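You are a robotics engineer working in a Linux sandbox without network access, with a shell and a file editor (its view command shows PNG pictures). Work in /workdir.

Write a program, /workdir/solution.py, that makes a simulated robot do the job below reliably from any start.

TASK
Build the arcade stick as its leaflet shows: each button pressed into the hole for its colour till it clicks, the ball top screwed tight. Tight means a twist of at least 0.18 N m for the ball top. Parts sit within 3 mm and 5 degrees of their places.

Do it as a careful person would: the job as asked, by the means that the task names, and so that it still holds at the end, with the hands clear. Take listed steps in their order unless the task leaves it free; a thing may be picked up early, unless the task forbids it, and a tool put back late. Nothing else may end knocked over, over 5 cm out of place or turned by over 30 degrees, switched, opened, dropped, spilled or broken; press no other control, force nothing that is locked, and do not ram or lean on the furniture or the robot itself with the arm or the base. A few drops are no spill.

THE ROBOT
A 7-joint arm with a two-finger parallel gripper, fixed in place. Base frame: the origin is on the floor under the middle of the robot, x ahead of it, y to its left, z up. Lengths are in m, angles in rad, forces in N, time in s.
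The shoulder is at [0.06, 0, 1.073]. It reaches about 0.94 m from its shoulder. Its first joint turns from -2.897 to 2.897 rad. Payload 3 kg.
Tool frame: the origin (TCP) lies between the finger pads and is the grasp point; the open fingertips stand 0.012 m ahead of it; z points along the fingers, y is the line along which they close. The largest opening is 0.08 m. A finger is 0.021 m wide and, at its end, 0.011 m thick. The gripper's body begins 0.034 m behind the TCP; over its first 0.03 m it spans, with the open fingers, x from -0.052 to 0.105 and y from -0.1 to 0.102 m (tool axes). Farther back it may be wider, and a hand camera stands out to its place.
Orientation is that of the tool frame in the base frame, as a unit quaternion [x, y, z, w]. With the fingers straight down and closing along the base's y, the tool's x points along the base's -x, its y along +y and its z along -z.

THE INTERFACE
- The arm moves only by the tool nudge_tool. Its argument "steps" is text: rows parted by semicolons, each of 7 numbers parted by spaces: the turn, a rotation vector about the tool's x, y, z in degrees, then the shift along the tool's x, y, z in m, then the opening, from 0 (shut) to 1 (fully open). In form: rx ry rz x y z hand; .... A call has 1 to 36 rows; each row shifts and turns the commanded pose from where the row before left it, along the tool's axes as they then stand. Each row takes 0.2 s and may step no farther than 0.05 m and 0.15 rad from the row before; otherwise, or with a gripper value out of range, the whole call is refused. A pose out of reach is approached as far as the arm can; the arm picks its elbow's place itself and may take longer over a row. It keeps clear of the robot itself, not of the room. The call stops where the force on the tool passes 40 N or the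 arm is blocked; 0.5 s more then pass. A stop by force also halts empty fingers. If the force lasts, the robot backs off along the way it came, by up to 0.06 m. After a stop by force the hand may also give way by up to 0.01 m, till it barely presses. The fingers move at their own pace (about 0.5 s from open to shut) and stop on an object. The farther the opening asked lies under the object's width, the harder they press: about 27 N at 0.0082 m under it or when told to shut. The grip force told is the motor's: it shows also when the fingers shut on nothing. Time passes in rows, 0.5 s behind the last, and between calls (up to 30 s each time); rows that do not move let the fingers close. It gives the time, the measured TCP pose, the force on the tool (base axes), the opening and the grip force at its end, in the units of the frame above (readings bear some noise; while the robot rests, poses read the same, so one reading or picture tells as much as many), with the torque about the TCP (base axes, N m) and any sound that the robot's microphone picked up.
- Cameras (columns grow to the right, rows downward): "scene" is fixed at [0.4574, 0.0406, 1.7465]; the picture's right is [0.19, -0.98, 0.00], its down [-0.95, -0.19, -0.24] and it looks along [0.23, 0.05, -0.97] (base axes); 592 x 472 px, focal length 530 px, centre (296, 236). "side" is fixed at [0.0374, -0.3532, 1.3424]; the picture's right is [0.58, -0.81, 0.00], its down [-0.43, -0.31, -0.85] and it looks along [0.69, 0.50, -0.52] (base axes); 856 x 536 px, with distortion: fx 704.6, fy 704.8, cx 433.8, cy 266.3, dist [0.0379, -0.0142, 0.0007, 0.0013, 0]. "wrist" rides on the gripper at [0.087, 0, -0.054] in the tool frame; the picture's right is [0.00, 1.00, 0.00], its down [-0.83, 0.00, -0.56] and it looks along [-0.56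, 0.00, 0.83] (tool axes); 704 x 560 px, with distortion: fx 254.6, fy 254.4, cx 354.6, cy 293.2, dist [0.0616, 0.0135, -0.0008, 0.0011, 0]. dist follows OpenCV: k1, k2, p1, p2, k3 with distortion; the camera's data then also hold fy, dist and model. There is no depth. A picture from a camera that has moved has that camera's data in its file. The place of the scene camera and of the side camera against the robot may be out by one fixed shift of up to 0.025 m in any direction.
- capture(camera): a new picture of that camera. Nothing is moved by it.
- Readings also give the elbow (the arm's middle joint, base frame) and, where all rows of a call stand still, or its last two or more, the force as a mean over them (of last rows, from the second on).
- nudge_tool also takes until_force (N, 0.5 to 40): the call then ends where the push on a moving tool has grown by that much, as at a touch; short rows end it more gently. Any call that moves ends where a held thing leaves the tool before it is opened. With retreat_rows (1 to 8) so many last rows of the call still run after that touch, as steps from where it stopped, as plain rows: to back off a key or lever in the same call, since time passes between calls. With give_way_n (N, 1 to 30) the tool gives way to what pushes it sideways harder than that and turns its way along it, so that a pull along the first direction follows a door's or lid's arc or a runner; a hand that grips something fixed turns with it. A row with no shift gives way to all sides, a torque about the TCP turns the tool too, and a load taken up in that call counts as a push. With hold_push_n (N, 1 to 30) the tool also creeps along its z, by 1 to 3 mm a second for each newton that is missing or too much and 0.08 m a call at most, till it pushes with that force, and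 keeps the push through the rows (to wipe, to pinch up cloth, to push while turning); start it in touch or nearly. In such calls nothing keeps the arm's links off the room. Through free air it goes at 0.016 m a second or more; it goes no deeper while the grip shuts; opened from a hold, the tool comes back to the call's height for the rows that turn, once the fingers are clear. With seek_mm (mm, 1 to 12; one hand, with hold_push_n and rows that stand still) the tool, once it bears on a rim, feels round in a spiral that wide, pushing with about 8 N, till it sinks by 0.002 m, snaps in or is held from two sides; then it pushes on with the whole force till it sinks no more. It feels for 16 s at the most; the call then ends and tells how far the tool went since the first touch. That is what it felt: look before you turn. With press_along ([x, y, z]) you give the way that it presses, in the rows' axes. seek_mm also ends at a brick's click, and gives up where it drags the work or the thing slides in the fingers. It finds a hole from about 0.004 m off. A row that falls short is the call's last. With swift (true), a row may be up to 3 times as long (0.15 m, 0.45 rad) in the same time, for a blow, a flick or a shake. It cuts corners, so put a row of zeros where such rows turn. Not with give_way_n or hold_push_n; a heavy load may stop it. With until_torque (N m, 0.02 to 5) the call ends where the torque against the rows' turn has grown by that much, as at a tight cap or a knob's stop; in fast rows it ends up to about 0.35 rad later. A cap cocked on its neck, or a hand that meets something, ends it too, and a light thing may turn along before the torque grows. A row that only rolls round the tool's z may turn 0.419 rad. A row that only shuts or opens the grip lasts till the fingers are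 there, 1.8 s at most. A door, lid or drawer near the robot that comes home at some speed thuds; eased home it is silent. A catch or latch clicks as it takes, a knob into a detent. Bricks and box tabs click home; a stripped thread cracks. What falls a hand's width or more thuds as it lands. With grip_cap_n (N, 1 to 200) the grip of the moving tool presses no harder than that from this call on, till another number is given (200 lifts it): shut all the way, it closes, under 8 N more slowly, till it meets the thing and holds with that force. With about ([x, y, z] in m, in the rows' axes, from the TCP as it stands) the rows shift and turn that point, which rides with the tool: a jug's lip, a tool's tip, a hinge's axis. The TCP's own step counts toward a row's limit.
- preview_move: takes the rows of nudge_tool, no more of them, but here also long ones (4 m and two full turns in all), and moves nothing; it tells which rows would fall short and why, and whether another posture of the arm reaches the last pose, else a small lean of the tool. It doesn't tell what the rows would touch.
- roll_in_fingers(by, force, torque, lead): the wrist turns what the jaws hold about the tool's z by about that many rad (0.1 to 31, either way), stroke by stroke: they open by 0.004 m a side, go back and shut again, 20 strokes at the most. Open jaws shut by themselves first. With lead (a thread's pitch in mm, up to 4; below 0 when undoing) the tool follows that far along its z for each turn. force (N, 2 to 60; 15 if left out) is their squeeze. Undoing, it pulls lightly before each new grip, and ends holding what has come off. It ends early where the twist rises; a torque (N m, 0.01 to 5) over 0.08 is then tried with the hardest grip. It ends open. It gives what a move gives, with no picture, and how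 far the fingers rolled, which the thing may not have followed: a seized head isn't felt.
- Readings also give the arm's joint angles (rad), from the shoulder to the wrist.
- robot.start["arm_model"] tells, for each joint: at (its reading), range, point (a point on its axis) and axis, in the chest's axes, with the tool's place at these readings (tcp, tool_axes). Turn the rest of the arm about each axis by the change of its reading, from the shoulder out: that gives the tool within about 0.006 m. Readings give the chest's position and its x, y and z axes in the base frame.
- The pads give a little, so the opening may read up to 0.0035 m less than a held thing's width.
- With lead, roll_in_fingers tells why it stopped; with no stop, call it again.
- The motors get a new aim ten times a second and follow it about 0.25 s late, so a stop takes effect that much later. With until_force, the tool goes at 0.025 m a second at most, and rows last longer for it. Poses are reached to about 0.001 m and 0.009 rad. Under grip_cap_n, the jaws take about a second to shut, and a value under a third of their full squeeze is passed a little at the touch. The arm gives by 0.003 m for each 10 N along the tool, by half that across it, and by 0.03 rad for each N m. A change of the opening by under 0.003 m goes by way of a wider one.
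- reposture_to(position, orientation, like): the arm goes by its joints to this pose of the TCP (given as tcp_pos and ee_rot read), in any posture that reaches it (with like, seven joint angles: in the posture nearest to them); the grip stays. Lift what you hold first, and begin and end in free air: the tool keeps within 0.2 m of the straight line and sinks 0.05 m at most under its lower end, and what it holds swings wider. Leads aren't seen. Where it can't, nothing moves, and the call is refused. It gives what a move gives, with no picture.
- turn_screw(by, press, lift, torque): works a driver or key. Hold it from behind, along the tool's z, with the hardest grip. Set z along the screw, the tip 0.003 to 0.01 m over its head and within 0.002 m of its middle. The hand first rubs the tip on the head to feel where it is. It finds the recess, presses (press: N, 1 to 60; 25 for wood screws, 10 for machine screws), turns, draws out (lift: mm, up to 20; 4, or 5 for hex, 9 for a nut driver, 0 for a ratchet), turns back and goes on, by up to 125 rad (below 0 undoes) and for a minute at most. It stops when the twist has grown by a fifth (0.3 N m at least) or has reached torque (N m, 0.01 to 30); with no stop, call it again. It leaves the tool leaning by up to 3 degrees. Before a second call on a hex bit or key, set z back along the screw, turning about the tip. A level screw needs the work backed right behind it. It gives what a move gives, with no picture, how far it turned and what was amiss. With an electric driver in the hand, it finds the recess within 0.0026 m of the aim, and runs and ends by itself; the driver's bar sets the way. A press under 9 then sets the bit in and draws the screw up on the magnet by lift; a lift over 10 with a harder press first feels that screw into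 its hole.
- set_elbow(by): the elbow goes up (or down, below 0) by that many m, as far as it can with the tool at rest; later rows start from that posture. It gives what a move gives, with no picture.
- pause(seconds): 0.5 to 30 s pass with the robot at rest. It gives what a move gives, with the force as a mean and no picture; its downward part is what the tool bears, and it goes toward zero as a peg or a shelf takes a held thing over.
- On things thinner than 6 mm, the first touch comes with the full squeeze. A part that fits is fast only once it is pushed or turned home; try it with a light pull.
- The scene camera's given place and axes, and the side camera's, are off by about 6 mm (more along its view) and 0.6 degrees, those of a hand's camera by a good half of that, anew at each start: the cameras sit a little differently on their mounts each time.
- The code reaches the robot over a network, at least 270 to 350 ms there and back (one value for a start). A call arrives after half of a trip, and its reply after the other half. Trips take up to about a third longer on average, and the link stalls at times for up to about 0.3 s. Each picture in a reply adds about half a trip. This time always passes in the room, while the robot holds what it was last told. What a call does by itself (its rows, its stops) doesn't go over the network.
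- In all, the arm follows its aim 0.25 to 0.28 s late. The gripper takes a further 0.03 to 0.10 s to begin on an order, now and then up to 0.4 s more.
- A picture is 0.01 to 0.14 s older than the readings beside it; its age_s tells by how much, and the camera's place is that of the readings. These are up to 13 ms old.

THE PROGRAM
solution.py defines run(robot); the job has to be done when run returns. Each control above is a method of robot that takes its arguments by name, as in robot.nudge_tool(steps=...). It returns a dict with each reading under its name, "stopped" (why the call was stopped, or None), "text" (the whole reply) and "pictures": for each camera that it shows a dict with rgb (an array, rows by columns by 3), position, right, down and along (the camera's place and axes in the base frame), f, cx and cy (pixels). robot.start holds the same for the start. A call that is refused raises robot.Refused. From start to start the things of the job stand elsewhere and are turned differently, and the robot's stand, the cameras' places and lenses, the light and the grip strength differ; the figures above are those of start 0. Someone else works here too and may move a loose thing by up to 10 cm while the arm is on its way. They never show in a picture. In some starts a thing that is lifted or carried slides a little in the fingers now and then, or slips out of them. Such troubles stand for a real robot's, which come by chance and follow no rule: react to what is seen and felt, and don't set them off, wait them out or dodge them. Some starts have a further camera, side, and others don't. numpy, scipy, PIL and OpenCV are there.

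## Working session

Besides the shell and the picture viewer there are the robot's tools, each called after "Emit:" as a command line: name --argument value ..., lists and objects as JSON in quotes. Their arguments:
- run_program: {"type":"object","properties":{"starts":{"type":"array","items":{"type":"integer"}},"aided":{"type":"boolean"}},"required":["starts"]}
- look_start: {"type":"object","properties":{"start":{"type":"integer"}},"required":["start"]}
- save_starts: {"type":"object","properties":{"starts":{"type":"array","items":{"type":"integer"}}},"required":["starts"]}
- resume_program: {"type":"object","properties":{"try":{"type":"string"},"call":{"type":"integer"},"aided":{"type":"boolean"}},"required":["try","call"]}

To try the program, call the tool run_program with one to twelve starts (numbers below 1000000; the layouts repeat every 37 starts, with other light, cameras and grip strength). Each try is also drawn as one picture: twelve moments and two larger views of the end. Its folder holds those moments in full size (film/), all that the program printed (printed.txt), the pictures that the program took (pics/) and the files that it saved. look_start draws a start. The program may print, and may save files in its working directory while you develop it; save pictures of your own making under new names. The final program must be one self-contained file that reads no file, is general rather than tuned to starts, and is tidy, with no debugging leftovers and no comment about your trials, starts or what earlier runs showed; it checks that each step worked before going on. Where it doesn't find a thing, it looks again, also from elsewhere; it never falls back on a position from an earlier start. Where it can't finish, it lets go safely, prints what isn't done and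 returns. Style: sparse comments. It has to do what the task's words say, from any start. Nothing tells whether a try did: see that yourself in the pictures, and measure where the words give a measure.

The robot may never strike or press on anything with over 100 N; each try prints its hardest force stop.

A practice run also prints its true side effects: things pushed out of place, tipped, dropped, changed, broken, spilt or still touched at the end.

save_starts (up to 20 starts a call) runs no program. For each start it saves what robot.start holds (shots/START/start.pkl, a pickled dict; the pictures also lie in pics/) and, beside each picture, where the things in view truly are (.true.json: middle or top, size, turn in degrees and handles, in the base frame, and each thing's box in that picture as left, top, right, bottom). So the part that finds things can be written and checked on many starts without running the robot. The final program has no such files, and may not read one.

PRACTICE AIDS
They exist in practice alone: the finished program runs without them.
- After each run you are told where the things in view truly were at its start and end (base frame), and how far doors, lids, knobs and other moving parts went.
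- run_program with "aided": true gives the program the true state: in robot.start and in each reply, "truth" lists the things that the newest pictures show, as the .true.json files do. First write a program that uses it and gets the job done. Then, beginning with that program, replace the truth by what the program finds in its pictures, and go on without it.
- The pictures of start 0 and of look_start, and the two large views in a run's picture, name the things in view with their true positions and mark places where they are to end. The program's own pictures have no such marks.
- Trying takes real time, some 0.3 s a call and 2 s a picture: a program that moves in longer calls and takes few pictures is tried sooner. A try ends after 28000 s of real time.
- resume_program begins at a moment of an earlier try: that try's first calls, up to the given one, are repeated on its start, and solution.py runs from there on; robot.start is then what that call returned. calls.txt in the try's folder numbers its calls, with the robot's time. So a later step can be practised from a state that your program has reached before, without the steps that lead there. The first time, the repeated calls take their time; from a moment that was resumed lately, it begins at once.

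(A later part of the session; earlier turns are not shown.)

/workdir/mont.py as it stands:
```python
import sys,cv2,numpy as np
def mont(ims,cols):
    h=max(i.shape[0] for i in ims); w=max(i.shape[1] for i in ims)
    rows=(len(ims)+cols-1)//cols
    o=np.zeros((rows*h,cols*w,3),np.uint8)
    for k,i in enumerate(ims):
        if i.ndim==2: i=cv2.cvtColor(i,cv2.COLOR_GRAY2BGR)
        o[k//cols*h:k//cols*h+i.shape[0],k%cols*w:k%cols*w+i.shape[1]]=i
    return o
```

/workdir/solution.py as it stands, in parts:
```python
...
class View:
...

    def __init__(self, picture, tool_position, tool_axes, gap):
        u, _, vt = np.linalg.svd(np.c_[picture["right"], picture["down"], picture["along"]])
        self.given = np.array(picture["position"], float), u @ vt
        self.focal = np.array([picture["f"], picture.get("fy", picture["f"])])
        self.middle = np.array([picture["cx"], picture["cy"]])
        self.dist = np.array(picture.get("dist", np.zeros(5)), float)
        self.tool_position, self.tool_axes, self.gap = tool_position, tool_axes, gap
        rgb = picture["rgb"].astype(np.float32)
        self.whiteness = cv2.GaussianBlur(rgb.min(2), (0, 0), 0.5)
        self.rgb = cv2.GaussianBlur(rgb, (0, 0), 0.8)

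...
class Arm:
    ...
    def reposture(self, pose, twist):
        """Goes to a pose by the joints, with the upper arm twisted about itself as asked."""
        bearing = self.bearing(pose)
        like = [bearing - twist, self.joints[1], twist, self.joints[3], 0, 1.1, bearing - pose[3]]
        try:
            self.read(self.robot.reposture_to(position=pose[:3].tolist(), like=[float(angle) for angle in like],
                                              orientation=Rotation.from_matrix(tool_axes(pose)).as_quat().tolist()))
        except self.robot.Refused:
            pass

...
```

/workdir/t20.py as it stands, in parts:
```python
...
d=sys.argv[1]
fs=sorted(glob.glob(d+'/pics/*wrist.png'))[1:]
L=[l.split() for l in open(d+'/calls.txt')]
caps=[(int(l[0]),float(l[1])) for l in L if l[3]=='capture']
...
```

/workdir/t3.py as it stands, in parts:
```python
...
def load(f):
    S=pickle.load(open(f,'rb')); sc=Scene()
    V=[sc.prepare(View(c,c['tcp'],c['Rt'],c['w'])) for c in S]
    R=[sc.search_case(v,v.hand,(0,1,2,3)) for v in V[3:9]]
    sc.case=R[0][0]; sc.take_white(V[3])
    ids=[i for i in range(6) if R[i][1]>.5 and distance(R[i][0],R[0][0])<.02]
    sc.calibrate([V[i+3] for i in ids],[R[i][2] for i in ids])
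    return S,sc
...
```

View /workdir/v/a.png

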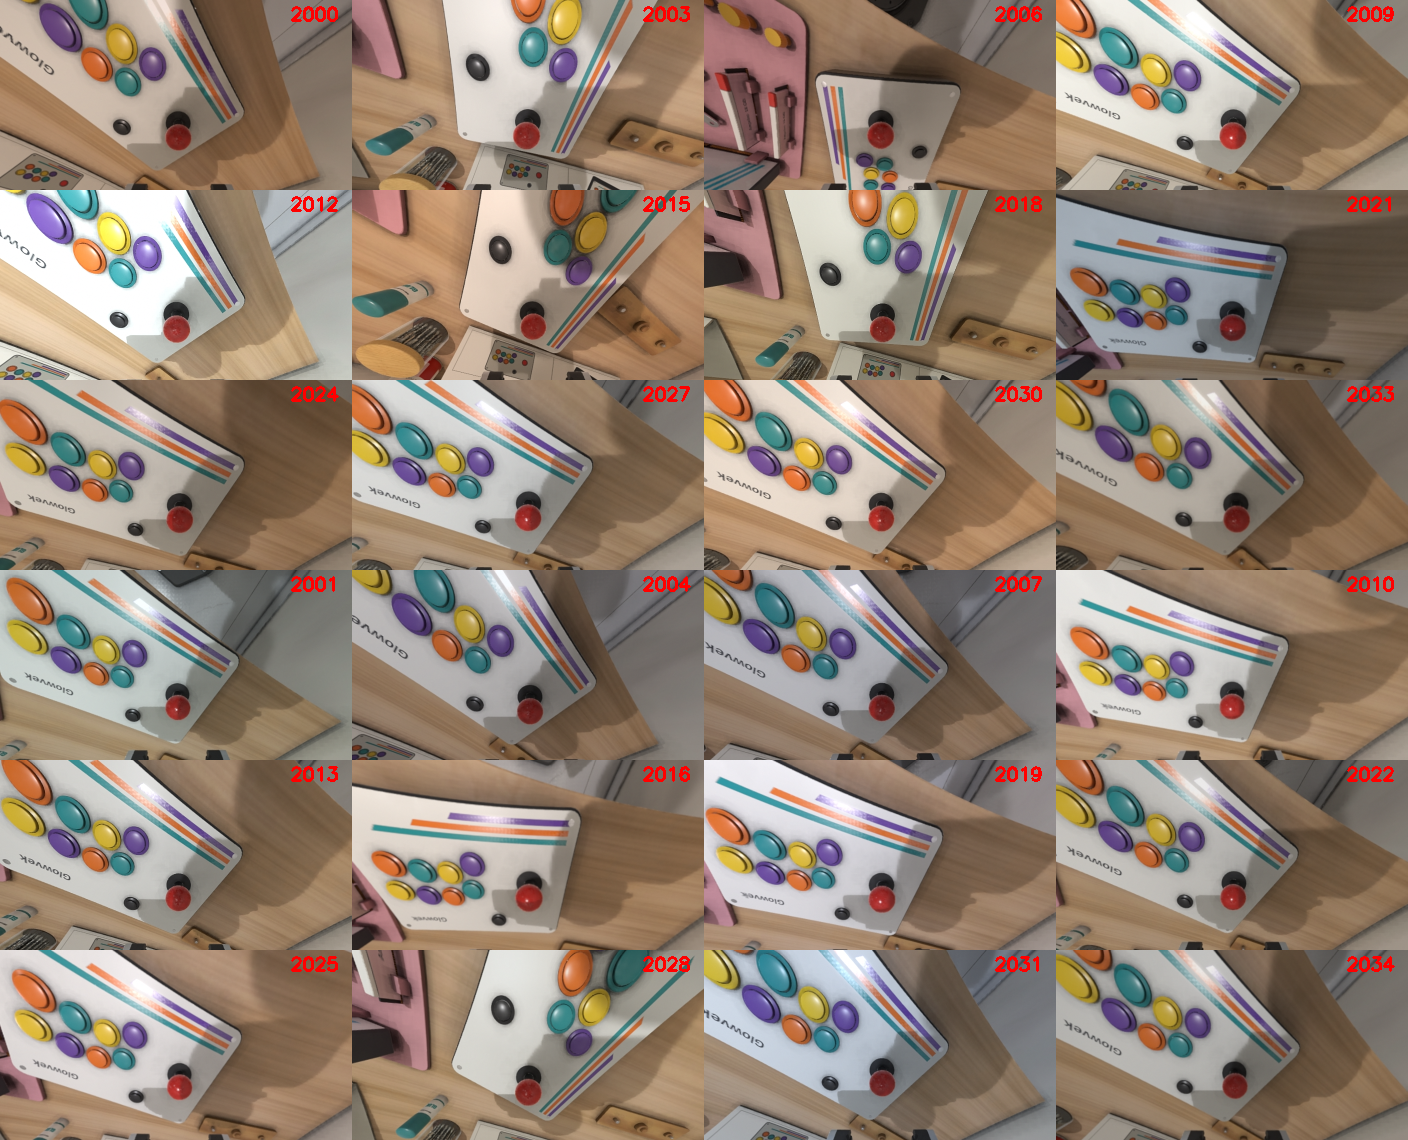

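Emit:
run_program --starts '[2002,2005,2008,2011,2014,2017,2020,2023,2026,2029,2032,2035]'

```text
start 2002: the program ran to its end; ended at 1176 s after 289 calls; force stops 2, the hardest at 40 N; side effects: none; picture: runs/059_start2002/film.png
truly, at the start (base frame, m): arcade stick case middle [0.441, 0.195, 0.786], turned -89.0 degrees; shaft sleeve middle [0.682, 0.453, 0.754], turned 176.0 degrees; dust washer middle [0.618, 0.435, 0.763], turned -90.0 degrees; arcade button middle [0.469, 0.473, 0.753], turned 133.0 degrees; arcade button middle [0.378, 0.39, 0.753], turned 105.0 degrees; arcade button middle [0.693, 0.392, 0.753], turned -167.0 degrees; arcade button middle [0.352, 0.479, 0.753], turned -84.0 degrees; arcade button middle [0.412, 0.526, 0.753], turned -88.0 degrees; arcade button middle [0.673, 0.226, 0.753], turned 126.0 degrees; arcade button middle [0.538, 0.48, 0.753], turned -6.0 degrees; arcade button middle [0.451, 0.401, 0.753], turned -101.0 degrees; small start button middle [0.351, 0.565, 0.753], turned 21.0 degrees; ball top middle [0.409, 0.598, 0.756], turned 118.0 degrees; memory stick middle [0.498, -0.031, 0.769], turned -90.0 degrees; memory stick middle [0.498, -0.081, 0.769], turned -90.0 degrees; graphics card middle [0.621, -0.129, 0.805], turned -90.0 degrees
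truly, at the end (base frame, m): arcade stick case middle [0.441, 0.195, 0.786], turned -89.0 degrees; shaft sleeve middle [0.432, 0.279, 0.808], turned 177.0 degrees; dust washer middle [0.431, 0.279, 0.795], turned -90.0 degrees; arcade button middle [0.447, 0.193, 0.789], turned 132.0 degrees; arcade button middle [0.418, 0.094, 0.789], turned 106.0 degrees; arcade button middle [0.462, 0.124, 0.789], turned -116.0 degrees; arcade button middle [0.422, 0.166, 0.789], turned -81.0 degrees; arcade button middle [0.408, 0.199, 0.789], turned -141.0 degrees; arcade button middle [0.457, 0.087, 0.789], turned 148.0 degrees; arcade button middle [0.423, 0.13, 0.789], turned -86.0 degrees; arcade button middle [0.462, 0.16, 0.789], turned -74.0 degrees; small start button middle [0.507, 0.228, 0.789], turned 17.0 degrees; ball top middle [0.432, 0.28, 0.838], turned 144.0 degrees; peg stand middle [0.618, 0.44, 0.753], turned -90.0 degrees; thumb nut middle [0.375, -0.03, 0.762], turned -90.0 degrees; memory stick middle [0.498, -0.031, 0.769], turned -90.0 degrees
The arcade stick is built.

start 2005: the program ran to its end; ended at 1282 s after 305 calls; force stops 2, the hardest at 40 N; side effects: none; picture: runs/059_start2005/film.png
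truly, at the start (base frame, m): arcade stick case middle [0.385, 0.361, 0.786], turned -48.0 degrees; shaft sleeve middle [0.437, 0.583, 0.754], turned -78.0 degrees; dust washer middle [0.342, 0.674, 0.763], turned -45.0 degrees; arcade button middle [0.091, 0.582, 0.753], turned -20.0 degrees; arcade button middle [0.306, 0.574, 0.753], turned -21.0 degrees; arcade button middle [0.315, 0.834, 0.753], turned 132.0 degrees; arcade button middle [0.222, 0.522, 0.753], turned 37.0 degrees; arcade button middle [0.174, 0.726, 0.753], turned -92.0 degrees; arcade button middle [0.413, 0.7, 0.753], turned -8.0 degrees; arcade button middle [0.257, 0.646, 0.753], turned 144.0 degrees; arcade button middle [0.491, 0.533, 0.753], turned 104.0 degrees; small start button middle [0.118, 0.535, 0.753], turned 40.0 degrees; ball top middle [0.195, 0.59, 0.756], turned 111.0 degrees; thumb nut middle [0.499, 0.173, 0.762], turned -45.0 degrees; thumb nut middle [0.524, 0.148, 0.762], turned -45.0 degrees; memory stick middle [0.586, 0.259, 0.769], turned -45.0 degrees
truly, at the end (base frame, m): arcade stick case middle [0.385, 0.361, 0.786], turned -47.0 degrees; shaft sleeve middle [0.322, 0.417, 0.808], turned -75.0 degrees; dust washer middle [0.322, 0.417, 0.795], turned -46.0 degrees; arcade button middle [0.416, 0.301, 0.789], turned -19.0 degrees; arcade button middle [0.436, 0.27, 0.789], turned -18.0 degrees; arcade button middle [0.358, 0.342, 0.789], turned 66.0 degrees; arcade button middle [0.469, 0.292, 0.789], turned 39.0 degrees; arcade button middle [0.449, 0.322, 0.789], turned -91.0 degrees; arcade button middle [0.391, 0.327, 0.789], turned -9.0 degrees; arcade button middle [0.391, 0.363, 0.789], turned 145.0 degrees; arcade button middle [0.424, 0.349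, 0.789], turned 59.0 degrees; small start button middle [0.412, 0.429, 0.789], turned 32.0 degrees; ball top middle [0.321, 0.417, 0.838], turned -164.0 degrees; peg stand middle [0.338, 0.677, 0.753], turned -45.0 degrees; thumb nut middle [0.499, 0.173, 0.762], turned -45.0 degrees; memory stick middle [0.586, 0.259, 0.769], turned -45.0 degrees
The arcade stick is built.

start 2008: the program ran to its end; ended at 1487 s after 357 calls; force stops 1, the hardest at 40 N; side effects: none; picture: runs/059_start2008/film.png
truly, at the start (base frame, m): arcade stick case middle [0.48, 0.249, 0.786], turned -94.0 degrees; shaft sleeve middle [0.74, 0.489, 0.754], turned -125.0 degrees; dust washer middle [0.661, 0.512, 0.763], turned -95.0 degrees; arcade button middle [0.532, 0.499, 0.753], turned 177.0 degrees; arcade button middle [0.461, 0.493, 0.753], turned 128.0 degrees; arcade button middle [0.58, 0.558, 0.753], turned 19.0 degrees; arcade button middle [0.482, 0.559, 0.753], turned 15.0 degrees; arcade button middle [0.548, 0.635, 0.753], turned -45.0 degrees; arcade button middle [0.744, 0.359, 0.753], turned 0.0 degrees; arcade button middle [0.384, 0.51, 0.753], turned 40.0 degrees; arcade button middle [0.749, 0.549, 0.753], turned -170.0 degrees; small start button middle [0.68, 0.223, 0.753], turned 87.0 degrees; ball top middle [0.56, 0.584, 0.757], turned -119.0 degrees; thumb nut middle [0.425, 0.02, 0.762], turned -90.0 degrees
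truly, at the end (base frame, m): arcade stick case middle [0.478, 0.249, 0.786], turned -93.0 degrees; shaft sleeve middle [0.475, 0.334, 0.808], turned -124.0 degrees; dust washer middle [0.475, 0.335, 0.795], turned -95.0 degrees; arcade button middle [0.484, 0.246, 0.789], turned 178.0 degrees; arcade button middle [0.496, 0.212, 0.789], turned 30.0 degrees; arcade button middle [0.494, 0.176, 0.789], turned 3.0 degrees; arcade button middle [0.458, 0.221, 0.789], turned 16.0 degrees; arcade button middle [0.446, 0.255, 0.789], turned -117.0 degrees; arcade button middle [0.486, 0.14, 0.789], turned -67.0 degrees; arcade button middle [0.456, 0.185, 0.789], turned 41.0 degrees; arcade button middle [0.448, 0.15, 0.789], turned 109.0 degrees; small start button middle [0.546, 0.277, 0.789], turned 87.0 degrees; ball top middle [0.475, 0.334, 0.838], turned 157.0 degrees; peg stand middle [0.662, 0.517, 0.753], turned -95.0 degrees; thumb nut middle [0.425, 0.02, 0.762], turned -90.0 degrees; memory stick middle [0.548, 0.019, 0.769], turned -90.0 degrees
The arcade stick is built.

start 2011: the program ran to its end; ended at 1278 s after 321 calls; force stops 2, the hardest at 40 N; side effects: none; picture: runs/059_start2011/film.png
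truly, at the start (base frame, m): arcade stick case middle [0.479, 0.18, 0.786], turned 12.0 degrees; shaft sleeve middle [0.543, 0.488, 0.754], turned -159.0 degrees; dust washer middle [0.62, 0.435, 0.763], turned -90.0 degrees; arcade button middle [0.617, 0.596, 0.753], turned 99.0 degrees; arcade button middle [0.495, 0.51, 0.753], turned -23.0 degrees; arcade button middle [0.552, 0.58, 0.753], turned 125.0 degrees; arcade button middle [0.413, 0.484, 0.753], turned 12.0 degrees; arcade button middle [0.343, 0.54, 0.753], turned 153.0 degrees; arcade button middle [0.678, 0.581, 0.753], turned -94.0 degrees; arcade button middle [0.41, 0.56, 0.753], turned -57.0 degrees; arcade button middle [0.433, 0.389, 0.753], turned -78.0 degrees; small start button middle [0.532, 0.403, 0.753], turned 49.0 degrees; ball top middle [0.486, 0.593, 0.756], turned -111.0 degrees; memory stick middle [0.498, -0.031, 0.769], turned -90.0 degrees; memory stick middle [0.498, -0.081, 0.769], turned -90.0 degrees; thumb nut middle [0.375, -0.03, 0.762], turned -90.0 degrees
truly, at the end (base frame, m): arcade stick case middle [0.478, 0.179, 0.786], turned 12.0 degrees; shaft sleeve middle [0.397, 0.154, 0.808], turned -148.0 degrees; dust washer middle [0.397, 0.153, 0.795], turned -88.0 degrees; arcade button middle [0.545, 0.174, 0.789], turned 151.0 degrees; arcade button middle [0.509, 0.206, 0.789], turned -23.0 degrees; arcade button middle [0.48, 0.146, 0.789], turned 125.0 degrees; arcade button middle [0.58, 0.216, 0.789], turned 12.0 degrees; arcade button middle [0.544, 0.214, 0.789], turned 108.0 degrees; arcade button middle [0.51, 0.167, 0.789], turned -59.0 degrees; arcade button middle [0.479, 0.186, 0.789], turned -57.0 degrees; arcade button middle [0.582,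 0.176, 0.789], turned -77.0 degrees; small start button middle [0.433, 0.237, 0.789], turned 50.0 degrees; ball top middle [0.397, 0.154, 0.838], turned -81.0 degrees; thumb nut middle [0.375, -0.03, 0.762], turned -90.0 degrees; memory stick middle [0.498, -0.031, 0.769], turned -90.0 degrees; thumb nut middle [0.375, -0.066, 0.762], turned -90.0 degrees
The arcade stick is built.

start 2014: the program ran to its end; ended at 1349 s after 327 calls; force stops 0; side effects: none; picture: runs/059_start2014/film.png
truly, at the start (base frame, m): arcade stick case middle [0.389, 0.212, 0.786], turned 85.0 degrees; shaft sleeve middle [0.456, 0.58, 0.754], turned 152.0 degrees; dust washer middle [0.627, 0.435, 0.763], turned -92.0 degrees; arcade button middle [0.394, 0.595, 0.753], turned 4.0 degrees; arcade button middle [0.394, 0.455, 0.753], turned 34.0 degrees; arcade button middle [0.586, 0.25, 0.753], turned -46.0 degrees; arcade button middle [0.575, 0.626, 0.753], turned -138.0 degrees; arcade button middle [0.66, 0.623, 0.753], turned 132.0 degrees; arcade button middle [0.333, 0.471, 0.753], turned 143.0 degrees; arcade button middle [0.294, 0.575, 0.753], turned 53.0 degrees; arcade button middle [0.49, 0.474, 0.753], turned 105.0 degrees; small start button middle [0.53, 0.361, 0.753], turned -104.0 degrees; ball top middle [0.495, 0.652, 0.756], turned -93.0 degrees; memory stick middle [0.448, 0.019, 0.769], turned -90.0 degrees; thumb nut middle [0.325, 0.02, 0.762], turned -90.0 degrees; peg stand middle [0.627, 0.44, 0.753], turned -92.0 degrees
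truly, at the end (base frame, m): arcade stick case middle [0.388, 0.212, 0.786], turned 86.0 degrees; shaft sleeve middle [0.39, 0.127, 0.808], turned 150.0 degrees; dust washer middle [0.389, 0.127, 0.795], turned -92.0 degrees; arcade button middle [0.411, 0.275, 0.789], turned 5.0 degrees; arcade button middle [0.37, 0.249, 0.789], turned -51.0 degrees; arcade button middle [0.373, 0.285, 0.789], turned -3.0 degrees; arcade button middle [0.409, 0.24, 0.789], turned 5.0 degrees; arcade button middle [0.42, 0.205, 0.789], turned 152.0 degrees; arcade button middle [0.381, 0.321, 0.789], turned 170.0 degrees; arcade button middle [0.382, 0.215, 0.789], turned 54.0 degrees; arcade button middle [0.42, 0.311, 0.789], turned 104.0 degrees; small start button middle [0.319, 0.185, 0.789], turned -103.0 degrees; ball top middle [0.39, 0.127, 0.838], turned 10.0 degrees; memory stick middle [0.448, 0.019, 0.769], turned -90.0 degrees; thumb nut middle [0.325, 0.02, 0.762], turned -90.0 degrees; thumb nut middle [0.325, -0.016, 0.762], turned -90.0 degrees
The arcade stick is built.

start 2017: the program ran to its end; ended at 1109 s after 279 calls; force stops 0; side effects: none; picture: runs/059_start2017/film.png
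truly, at the start (base frame, m): arcade stick case middle [0.198, -0.501, 0.786], turned -178.0 degrees; shaft sleeve middle [0.419, -0.751, 0.754], turned -116.0 degrees; dust washer middle [0.432, -0.664, 0.763], turned 179.0 degrees; arcade button middle [0.476, -0.486, 0.753], turned 164.0 degrees; arcade button middle [0.581, -0.375, 0.753], turned 91.0 degrees; arcade button middle [0.36, -0.738, 0.753], turned -51.0 degrees; arcade button middle [0.491, -0.407, 0.753], turned -16.0 degrees; arcade button middle [0.444, -0.584, 0.753], turned -61.0 degrees; arcade button middle [0.391, -0.482, 0.753], turned 35.0 degrees; arcade button middle [0.583, -0.48, 0.753], turned -10.0 degrees; arcade button middle [0.169, -0.681, 0.753], turned 125.0 degrees; small start button middle [0.466, -0.739, 0.753], turned 0.0 degrees; ball top middle [0.533, -0.564, 0.756], turned 54.0 degrees; memory stick middle [-0.031, -0.548, 0.769], turned -180.0 degrees; memory stick middle [-0.081, -0.548, 0.769], turned -180.0 degrees; graphics card middle [-0.129, -0.671, 0.805], turned -180.0 degrees
truly, at the end (base frame, m): arcade stick case middle [0.198, -0.5, 0.786], turned -178.0 degrees; shaft sleeve middle [0.283, -0.489, 0.808], turned -116.0 degrees; dust washer middle [0.282, -0.49, 0.795], turned 179.0 degrees; arcade button middle [0.197, -0.506, 0.789], turned 165.0 degrees; arcade button middle [0.164, -0.521, 0.789], turned 91.0 degrees; arcade button middle [0.202, -0.467, 0.789], turned 10.0 degrees; arcade button middle [0.169, -0.482, 0.789], turned -16.0 degrees; arcade button middle [0.128, -0.523, 0.789], turned -60.0 degrees; arcade button middle [0.091, -0.518, 0.789], turned 34.0 degrees; arcade button middle [0.133, -0.484, 0.789], turned -53.0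 degrees; arcade button middle [0.097, -0.479, 0.789], turned 126.0 degrees; small start button middle [0.233, -0.565, 0.789], turned 0.0 degrees; ball top middle [0.283, -0.489, 0.838], turned 105.0 degrees; peg stand middle [0.437, -0.664, 0.753], turned 179.0 degrees; memory stick middle [-0.031, -0.548, 0.769], turned -180.0 degrees; thumb nut middle [-0.03, -0.425, 0.762], turned 180.0 degrees
The arcade stick is built.

start 2020: the program ran to its end; ended at 1125 s after 281 calls; force stops 1, the hardest at 40 N; side effects: none; picture: runs/059_start2020/film.png
truly, at the start (base frame, m): arcade stick case middle [0.384, 0.222, 0.786], turned -90.0 degrees; shaft sleeve middle [0.352, 0.632, 0.754], turned 64.0 degrees; dust washer middle [0.568, 0.485, 0.763], turned -90.0 degrees; arcade button middle [0.371, 0.436, 0.753], turned -47.0 degrees; arcade button middle [0.295, 0.538, 0.753], turned -55.0 degrees; arcade button middle [0.406, 0.591, 0.753], turned 107.0 degrees; arcade button middle [0.635, 0.512, 0.753], turned -125.0 degrees; arcade button middle [0.646, 0.369, 0.753], turned 72.0 degrees; arcade button middle [0.642, 0.583, 0.753], turned 119.0 degrees; arcade button middle [0.501, 0.618, 0.753], turned -113.0 degrees; arcade button middle [0.562, 0.639, 0.753], turned 103.0 degrees; small start button middle [0.56, 0.338, 0.753], turned -18.0 degrees; ball top middle [0.474, 0.487, 0.756], turned 64.0 degrees; peg stand middle [0.568, 0.49, 0.753], turned -90.0 degrees
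truly, at the end (base frame, m): arcade stick case middle [0.384, 0.222, 0.786], turned -90.0 degrees; shaft sleeve middle [0.376, 0.306, 0.808], turned 60.0 degrees; dust washer middle [0.375, 0.306, 0.795], turned -90.0 degrees; arcade button middle [0.39, 0.22, 0.789], turned -65.0 degrees; arcade button middle [0.404, 0.186, 0.789], turned -26.0 degrees; arcade button middle [0.351, 0.227, 0.789], turned 18.0 degrees; arcade button middle [0.399, 0.114, 0.789], turned -79.0 degrees; arcade button middle [0.404, 0.15, 0.789], turned 131.0 degrees; arcade button middle [0.365, 0.193, 0.789], turned 125.0 degrees; arcade button middle [0.365, 0.157, 0.789], turned -148.0 degrees; arcade button middle [0.36, 0.121, 0.789], turned 147.0 degrees; small start button middle [0.45, 0.254, 0.789], turned -18.0 degrees; ball top middle [0.376, 0.307, 0.838], turned 154.0 degrees; peg stand middle [0.568, 0.49, 0.753], turned -90.0 degrees; memory stick middle [0.448, 0.019, 0.769], turned -90.0 degrees; thumb nut middle [0.325, -0.016, 0.762], turned -90.0 degrees
The arcade stick is built.

start 2023: the program ran to its end; ended at 1613 s after 409 calls; force stops 0; side effects: none; picture: runs/059_start2023/film.png
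truly, at the start (base frame, m): arcade stick case middle [0.418, 0.374, 0.786], turned -49.0 degrees; shaft sleeve middle [0.322, 0.805, 0.754], turned -81.0 degrees; dust washer middle [0.328, 0.678, 0.763], turned -43.0 degrees; arcade button middle [0.21, 0.653, 0.753], turned 19.0 degrees; arcade button middle [0.141, 0.699, 0.753], turned 171.0 degrees; arcade button middle [0.195, 0.581, 0.753], turned 26.0 degrees; arcade button middle [0.118, 0.56, 0.753], turned -125.0 degrees; arcade button middle [0.06, 0.628, 0.753], turned -38.0 degrees; arcade button middle [0.535, 0.479, 0.753], turned 71.0 degrees; arcade button middle [0.191, 0.75, 0.753], turned -160.0 degrees; arcade button middle [0.258, 0.559, 0.753], turned -96.0 degrees; small start button middle [0.485, 0.609, 0.753], turned -52.0 degrees; ball top middle [0.412, 0.704, 0.756], turned -161.0 degrees
truly, at the end (base frame, m): arcade stick case middle [0.417, 0.374, 0.786], turned -49.0 degrees; shaft sleeve middle [0.355, 0.432, 0.808], turned -79.0 degrees; dust washer middle [0.355, 0.432, 0.795], turned -42.0 degrees; arcade button middle [0.423, 0.376, 0.789], turned 19.0 degrees; arcade button middle [0.465, 0.282, 0.789], turned 111.0 degrees; arcade button middle [0.479, 0.333, 0.789], turned -13.0 degrees; arcade button middle [0.422, 0.34, 0.789], turned -124.0 degrees; arcade button middle [0.389, 0.355, 0.789], turned -128.0 degrees; arcade button middle [0.499, 0.302, 0.789], turned -3.0 degrees; arcade button middle [0.446, 0.313, 0.789], turned 155.0 degrees; arcade button middle [0.456, 0.36, 0.789], turned -156.0 degrees; small start button middle [0.445, 0.441, 0.789], turned -51.0 degrees; ball top middle [0.355, 0.432, 0.838], turned 56.0 degrees; peg stand middle [0.324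, 0.681, 0.753], turned -43.0 degrees; memory stick middle [0.586, 0.259, 0.769], turned -45.0 degrees; thumb nut middle [0.499, 0.173, 0.762], turned -45.0 degrees
The arcade stick is built.

start 2026: the program ran to its end; ended at 1097 s after 279 calls; force stops 1, the hardest at 40 N; side effects: none; picture: runs/059_start2026/film.png
truly, at the start (base frame, m): arcade stick case middle [0.204, -0.419, 0.786], turned -114.0 degrees; shaft sleeve middle [0.476, -0.617, 0.754], turned 55.0 degrees; dust washer middle [0.469, -0.552, 0.763], turned -176.0 degrees; arcade button middle [0.531, -0.455, 0.753], turned -101.0 degrees; arcade button middle [0.457, -0.297, 0.753], turned -51.0 degrees; arcade button middle [0.628, -0.596, 0.753], turned -47.0 degrees; arcade button middle [0.637, -0.293, 0.753], turned -174.0 degrees; arcade button middle [0.634, -0.408, 0.753], turned 175.0 degrees; arcade button middle [0.471, -0.362, 0.753], turned -145.0 degrees; arcade button middle [0.388, -0.362, 0.753], turned -157.0 degrees; arcade button middle [0.652, -0.493, 0.753], turned -118.0 degrees; small start button middle [0.534, -0.308, 0.753], turned 176.0 degrees; ball top middle [0.449, -0.446, 0.756], turned 17.0 degrees; memory stick middle [0.019, -0.448, 0.769], turned -180.0 degrees; glue stick middle [0.065, -0.675, 0.788], turned -180.0 degrees; peg stand middle [0.474, -0.551, 0.753], turned -176.0 degrees
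truly, at the end (base frame, m): arcade stick case middle [0.204, -0.419, 0.786], turned -114.0 degrees; shaft sleeve middle [0.231, -0.338, 0.808], turned 59.0 degrees; dust washer middle [0.231, -0.338, 0.795], turned -176.0 degrees; arcade button middle [0.16, -0.47, 0.789], turned -101.0 degrees; arcade button middle [0.208, -0.459, 0.789], turned -103.0 degrees; arcade button middle [0.176, -0.401, 0.789], turned -47.0 degrees; arcade button middle [0.175, -0.437, 0.789], turned -144.0 degrees; arcade button middle [0.193, -0.492, 0.789], turned 93.0 degrees; arcade button middle [0.173, -0.522, 0.789], turned 177.0 degrees; arcade button middle [0.209, -0.423, 0.789], turned -157.0 degrees; arcade button middle [0.14, -0.5, 0.789], turned -118.0 degrees; small start button middle [0.277, -0.416, 0.789], turned 176.0 degrees; ball top middle [0.231, -0.338, 0.838], turned 106.0 degrees; thumb nut middle [0.02, -0.325, 0.762], turned 180.0 degrees; memory stick middle [0.019, -0.448, 0.769], turned -180.0 degrees; thumb nut middle [-0.016, -0.325, 0.762], turned 180.0 degrees
The arcade stick is built.

start 2029: the program ran to its end; ended at 1130 s after 289 calls; force stops 3, the hardest at 40 N; side effects: none; picture: runs/059_start2029/film.png
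truly, at the start (base frame, m): arcade stick case middle [0.332, 0.299, 0.786], turned -46.0 degrees; shaft sleeve middle [0.168, 0.482, 0.754], turned -172.0 degrees; dust washer middle [0.263, 0.591, 0.763], turned -49.0 degrees; arcade button middle [0.081, 0.528, 0.753], turned 127.0 degrees; arcade button middle [0.203, 0.439, 0.753], turned -104.0 degrees; arcade button middle [0.154, 0.569, 0.753], turned 67.0 degrees; arcade button middle [0.068, 0.673, 0.753], turned -179.0 degrees; arcade button middle [0.259, 0.706, 0.753], turned -2.0 degrees; arcade button middle [0.09, 0.356, 0.753], turned -95.0 degrees; arcade button middle [0.249, 0.499, 0.753], turned 126.0 degrees; arcade button middle [0.155, 0.407, 0.753], turned -131.0 degrees; small start button middle [0.019, 0.583, 0.753], turned 91.0 degrees; ball top middle [0.12, 0.633, 0.756], turned -44.0 degrees; memory stick middle [0.516, 0.189, 0.769], turned -45.0 degrees; thumb nut middle [0.428, 0.103, 0.762], turned -45.0 degrees; memory stick middle [0.551, 0.153, 0.769], turned -45.0 degrees
truly, at the end (base frame, m): arcade stick case middle [0.332, 0.299, 0.786], turned -46.0 degrees; shaft sleeve middle [0.267, 0.355, 0.808], turned -170.0 degrees; dust washer middle [0.267, 0.354, 0.795], turned -49.0 degrees; arcade button middle [0.363, 0.24, 0.789], turned -107.0 degrees; arcade button middle [0.371, 0.288, 0.789], turned -104.0 degrees; arcade button middle [0.396, 0.262, 0.789], turned 67.0 degrees; arcade button middle [0.338, 0.266, 0.789], turned 143.0 degrees; arcade button middle [0.305, 0.28, 0.789], turned 22.0 degrees; arcade button middle [0.417, 0.232, 0.789], turned -95.0 degrees; arcade button middle [0.338, 0.302, 0.789], turned 127.0 degrees; arcade button middle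 [0.384, 0.21, 0.789], turned -131.0 degrees; small start button middle [0.357, 0.368, 0.789], turned 92.0 degrees; ball top middle [0.267, 0.355, 0.838], turned -9.0 degrees; peg stand middle [0.26, 0.595, 0.753], turned -49.0 degrees; memory stick middle [0.516, 0.189, 0.769], turned -45.0 degrees; thumb nut middle [0.428, 0.103, 0.762], turned -45.0 degrees
The arcade stick is built.

start 2032: the program ran to its end; ended at 1058 s after 272 calls; force stops 0; side effects: none; picture: runs/059_start2032/film.png
truly, at the start (base frame, m): arcade stick case middle [0.46, 0.204, 0.786], turned 17.0 degrees; shaft sleeve middle [0.381, 0.47, 0.754], turned 37.0 degrees; dust washer middle [0.568, 0.485, 0.763], turned -90.0 degrees; arcade button middle [0.463, 0.472, 0.753], turned 105.0 degrees; arcade button middle [0.653, 0.501, 0.753], turned 21.0 degrees; arcade button middle [0.414, 0.538, 0.753], turned 167.0 degrees; arcade button middle [0.295, 0.584, 0.753], turned -10.0 degrees; arcade button middle [0.303, 0.412, 0.753], turned -76.0 degrees; arcade button middle [0.648, 0.622, 0.753], turned -6.0 degrees; arcade button middle [0.387, 0.605, 0.753], turned 10.0 degrees; arcade button middle [0.486, 0.578, 0.753], turned 174.0 degrees; small start button middle [0.37, 0.42, 0.753], turned 41.0 degrees; ball top middle [0.634, 0.387, 0.756], turned -53.0 degrees; memory stick middle [0.448, 0.019, 0.769], turned -90.0 degrees; thumb nut middle [0.325, 0.02, 0.762], turned -90.0 degrees; peg stand middle [0.568, 0.49, 0.753], turned -90.0 degrees
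truly, at the end (base frame, m): arcade stick case middle [0.46, 0.204, 0.786], turned 18.0 degrees; shaft sleeve middle [0.381, 0.171, 0.808], turned 32.0 degrees; dust washer middle [0.38, 0.171, 0.795], turned -89.0 degrees; arcade button middle [0.46, 0.21, 0.789], turned 105.0 degrees; arcade button middle [0.563, 0.21, 0.789], turned 46.0 degrees; arcade button middle [0.465, 0.171, 0.789], turned 99.0 degrees; arcade button middle [0.492, 0.194, 0.789], turned -11.0 degrees; arcade button middle [0.522, 0.244, 0.789], turned -76.0 degrees; arcade button middle [0.558, 0.25, 0.789], turned -50.0 degrees; arcade button middle [0.527, 0.205, 0.789], turned 10.0 degrees; arcade button middle [0.487, 0.234, 0.789], turned 174.0 degrees; small start button middle [0.409, 0.257, 0.789], turned 41.0 degrees; ball top middle [0.381, 0.171, 0.838], turned 40.0 degrees; memory stick middle [0.448, 0.019, 0.769], turned -90.0 degrees; thumb nut middle [0.325, 0.02, 0.762], turned -90.0 degrees; thumb nut middle [0.325, -0.016, 0.762], turned -90.0 degrees
The arcade stick is built.

start 2035: the program ran to its end; ended at 1009 s after 259 calls; force stops 1, the hardest at 40 N; side effects: none; picture: runs/059_start2035/film.png
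truly, at the start (base frame, m): arcade stick case middle [0.562, -0.096, 0.786], turned -53.0 degrees; shaft sleeve middle [0.57, 0.194, 0.754], turned -110.0 degrees; dust washer middle [0.814, 0.008, 0.763], turned -141.0 degrees; arcade button middle [0.649, 0.067, 0.753], turned -121.0 degrees; arcade button middle [0.734, 0.172, 0.753], turned -131.0 degrees; arcade button middle [0.861, -0.074, 0.753], turned -81.0 degrees; arcade button middle [0.77, 0.266, 0.753], turned 176.0 degrees; arcade button middle [0.803, 0.17, 0.753], turned -137.0 degrees; arcade button middle [0.707, 0.118, 0.753], turned 83.0 degrees; arcade button middle [0.912, 0.138, 0.753], turned -89.0 degrees; arcade button middle [0.655, 0.196, 0.753], turned 33.0 degrees; small start button middle [0.928, 0.002, 0.753], turned 171.0 degrees; ball top middle [0.802, -0.116, 0.756], turned 39.0 degrees; thumb nut middle [0.315, -0.145, 0.762], turned -135.0 degrees; thumb nut middle [0.289, -0.17, 0.762], turned -135.0 degrees
truly, at the end (base frame, m): arcade stick case middle [0.561, -0.096, 0.786], turned -53.0 degrees; shaft sleeve middle [0.504, -0.033, 0.808], turned -111.0 degrees; dust washer middle [0.504, -0.033, 0.795], turned -141.0 degrees; arcade button middle [0.567, -0.094, 0.789], turned -121.0 degrees; arcade button middle [0.602, -0.191, 0.789], turned -131.0 degrees; arcade button middle [0.62, -0.141, 0.789], turned -82.0 degrees; arcade button middle [0.563, -0.13, 0.789], turned -162.0 degrees; arcade button middle [0.532, -0.112, 0.789], turned -137.0 degrees; arcade button middle [0.637, -0.173, 0.789], turned 32.0 degrees; arcade button middle [0.585, -0.159, 0.789], turned -134.0 degrees; arcade button middle [0.599, -0.112, 0.789], turned -13.0 degrees;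 small start button middle [0.595, -0.031, 0.789], turned 141.0 degrees; ball top middle [0.504, -0.033, 0.838], turned 139.0 degrees; memory stick middle [0.401, -0.233, 0.769], turned -135.0 degrees; thumb nut middle [0.289, -0.17, 0.762], turned -135.0 degrees; memory stick middle [0.365, -0.268, 0.769], turned -135.0 degrees
The arcade stick is built.
```

```bash
cd /workdir && cmp solution.py clean_v2.py && cmp solution.py runs/059_start2035/solution.py && cmp solution.py runs/054_start2000/solution.py && echo "solution.py is the tested file" && python - <<'E'
import glob,cv2,json,numpy as np
from mont import *
M=np.array([[0,1,0],[-.83,0,-.56],[-.56,0,.83]]).T; u,_,vt=np.linalg.svd(M); M=u@vt
ims=[]; rec=[]
for d in sorted(glob.glob('runs/054_start*')+glob.glob('runs/058_start*')+glob.glob('runs/059_start*')):
    fs=sorted(glob.glob(d+'/pics/*wrist.png'))[1:]
    L=[l.split() for l in open(d+'/calls.txt')]
    caps=[int(l[0]) for l in L if l[3]=='capture']
    hits=[]
    for l in L:
        if l[3]=='reposture_to':
            c=int(l[0]); nxt=[i for i,k in enumerate(caps) if k>c]
            if not nxt or c<20: continue
            j=json.load(open(fs[nxt[0]][:-3]+'json')); C=np.c_[j['right'],j['down'],j['along']]; z=(np.array(j['position'])-C@M.T@[.087,0,-.054])[2]
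            if z>.96:
                hits.append(c)
                for i in (nxt[0]-2,nxt[0]-1):
                    im=cv2.resize(cv2.imread(fs[i]),(264,210),interpolation=cv2.INTER_AREA); cv2.putText(im,'%s %d'%(d[14:],caps[i]),(5,20),0,.6,(0,0,255),2); rec.append(im)
    if hits: print(d,len(L),hits)
    if '059_' in d:
        im=cv2.resize(cv2.imread(fs[-1])[0:440],(352,220),interpolation=cv2.INTER_AREA); cv2.putText(im,d[14:],(290,20),0,.6,(0,0,255),2); ims.append(im)
cv2.imwrite('v/a.png',mont(ims,4)); cv2.imwrite('v/b.png',mont(rec,6))
E
```

```text
solution.py is the tested file
runs/054_start2027 313 [205]
runs/058_start2016 322 [238, 265]
runs/058_start2019 390 [216]
runs/058_start2022 370 [90]
runs/059_start2008 357 [302]
runs/059_start2017 279 [25]
runs/059_start2023 409 [260, 319]
```

```bash
cd /workdir && cmp solution.py clean_v2.py && echo same && wc -l solution.py && ls -la v/a.png v/b.png
```

```text
same
1904 solution.py
-rw-r--r-- 1 agent agent 1352697 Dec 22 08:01 v/a.png
-rw-r--r-- 1 agent agent 1341007 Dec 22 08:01 v/b.png
```

View /workdir/v/a.png

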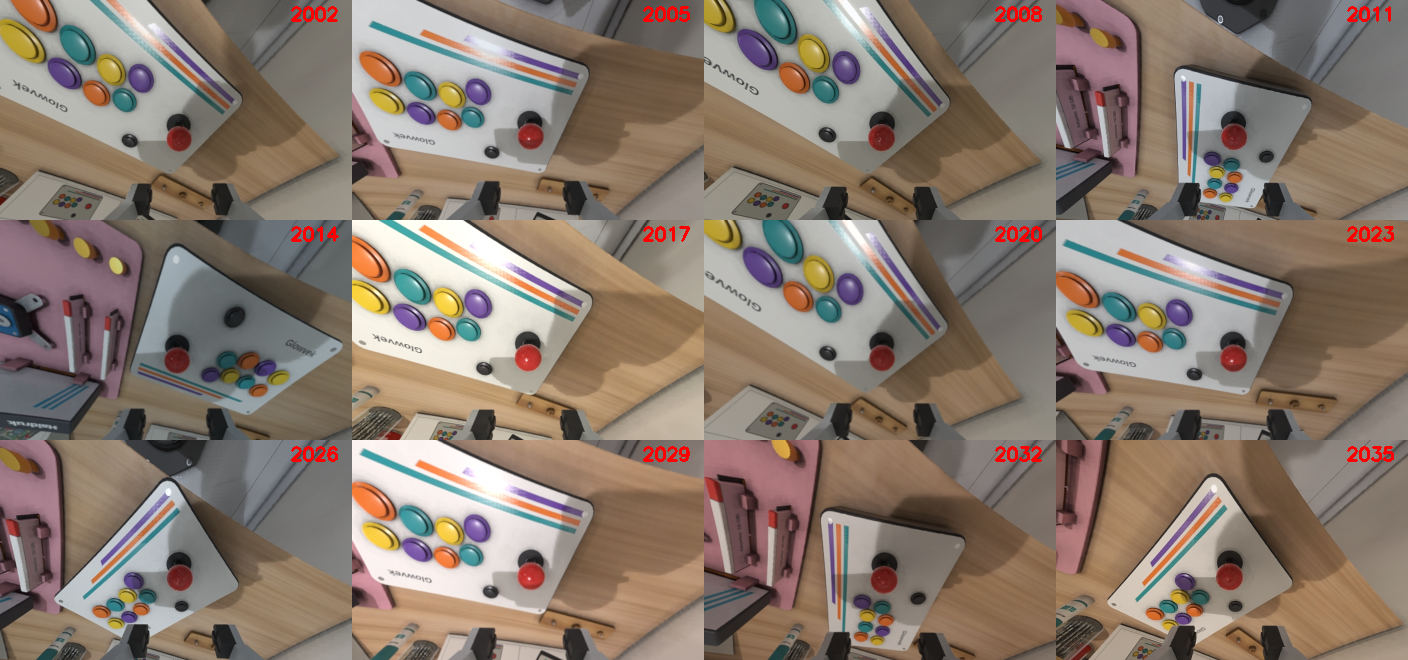

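View /workdir/v/b.png

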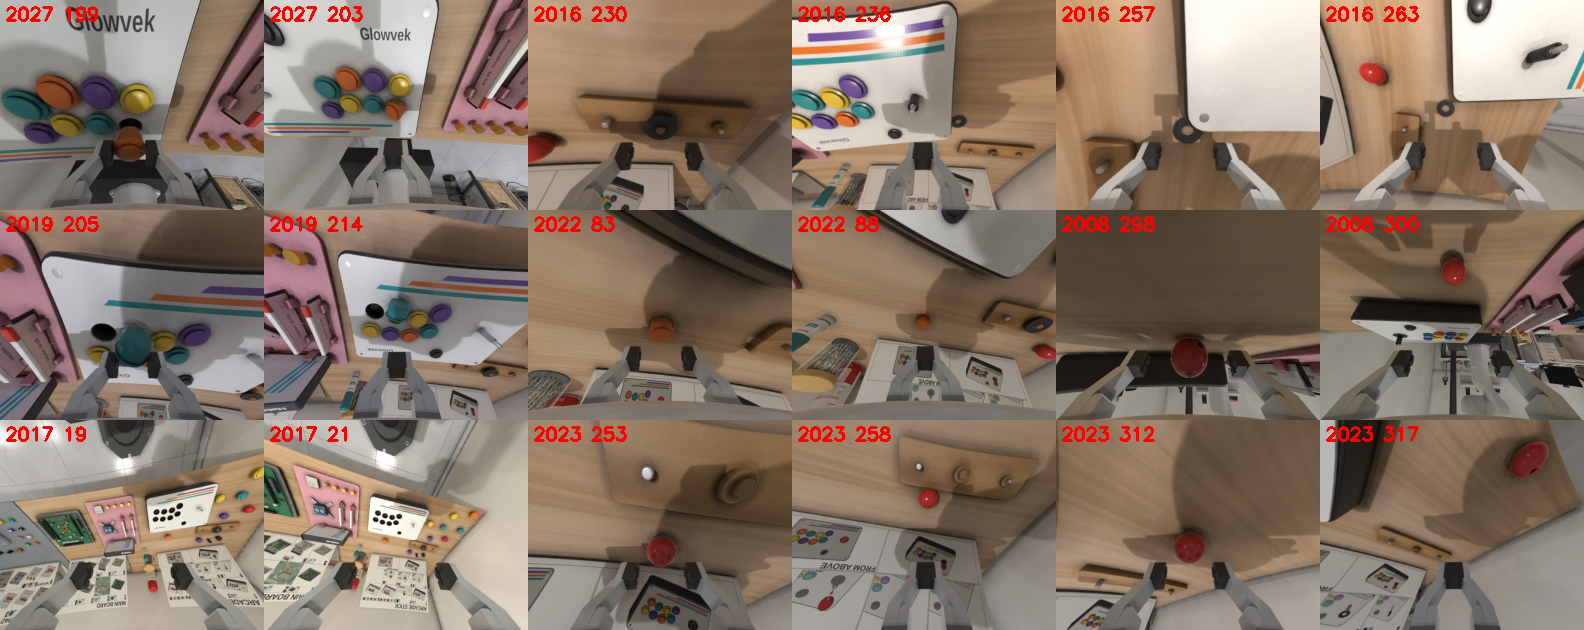

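```bash
cd /workdir && ls -d */ | head -30; for s in 2008 2023 2022 2016; do d=$(ls -d $(find . -maxdepth 4 -type d -name "*${s}*" 2>/dev/null) | head -3); echo "== $s: $d"; done
```

```text
__pycache__/
pics/
runs/
shots/
src/
src_030/
src_033/
src_034/
src_037/
src_051/
src_053/
src_v1/
start0/
v/
== 2008: ./runs/059_start2008
== 2023: ./runs/059_start2023
== 2022: ./runs/058_start2022
== 2016: ./runs/058_start2016
```

```bash
cd /workdir && show(){ echo "=== $1"; cat runs/$1/printed.txt | head -12; awk -v a=$2 -v b=$3 '$1+0>=a && $1+0<=b' runs/$1/calls.txt | cut -c1-170; }; show 059_start2008 290 306; show 059_start2023 252 262;  show 059_start2023 311 321; show 058_start2022 82 92; show 058_start2016 229 240; show 058_start2016 256 266
```

```text
=== 059_start2008
The arcade stick is built.
290 1127.1 s capture
291 1135.9 s nudge_tool
292 1142.2 s nudge_tool
293 1142.5 s capture
294 1150.9 s nudge_tool
295 1151.2 s capture
296 1160.9 s nudge_tool
297 1167.5 s nudge_tool
298 1167.8 s capture
299 1170.9 s nudge_tool
300 1171.3 s capture
301 1179.4 s nudge_tool
302 1181.2 s reposture_to
303 1183.8 s nudge_tool
304 1184.2 s capture
305 1189.0 s nudge_tool
306 1189.3 s capture
=== 059_start2023
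The arcade stick is built.
252 920.4 s nudge_tool
253 920.8 s capture
254 929.9 s nudge_tool
255 931.4 s nudge_tool
256 933.7 s nudge_tool
257 935.1 s nudge_tool
258 935.5 s capture
259 941.7 s nudge_tool
260 943.4 s reposture_to
261 946.6 s nudge_tool
262 946.9 s capture
=== 059_start2023
The arcade stick is built.
311 1149.3 s nudge_tool
312 1149.7 s capture
313 1157.8 s nudge_tool
314 1159.3 s nudge_tool
315 1161.9 s nudge_tool
316 1163.3 s nudge_tool
317 1163.7 s capture
318 1168.8 s nudge_tool
319 1170.4 s reposture_to
320 1173.2 s nudge_tool
321 1173.6 s capture
=== 058_start2022
The arcade stick is built.
82 284.7 s nudge_tool
83 285.0 s capture
84 294.7 s nudge_tool
85 296.4 s nudge_tool
86 298.8 s nudge_tool
87 300.3 s nudge_tool
88 300.6 s capture
89 305.4 s nudge_tool
90 306.9 s reposture_to
91 309.9 s nudge_tool
92 310.3 s capture
=== 058_start2016
The arcade stick is built.
229 888.0 s nudge_tool
230 888.5 s capture
231 896.5 s nudge_tool
232 898.4 s nudge_tool
233 900.5 s nudge_tool
234 904.4 s nudge_tool
235 905.8 s nudge_tool
236 906.2 s capture
237 910.4 s nudge_tool
238 912.0 s reposture_to
239 914.7 s nudge_tool
240 915.0 s capture
=== 058_start2016
The arcade stick is built.
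256 980.4 s nudge_tool
257 980.8 s capture
258 989.5 s nudge_tool
259 991.9 s nudge_tool
260 993.6 s nudge_tool
261 996.0 s nudge_tool
262 999.0 s nudge_tool
263 999.4 s capture
264 1005.3 s nudge_tool
265 1006.9 s reposture_to
266 1009.6 s nudge_tool
```

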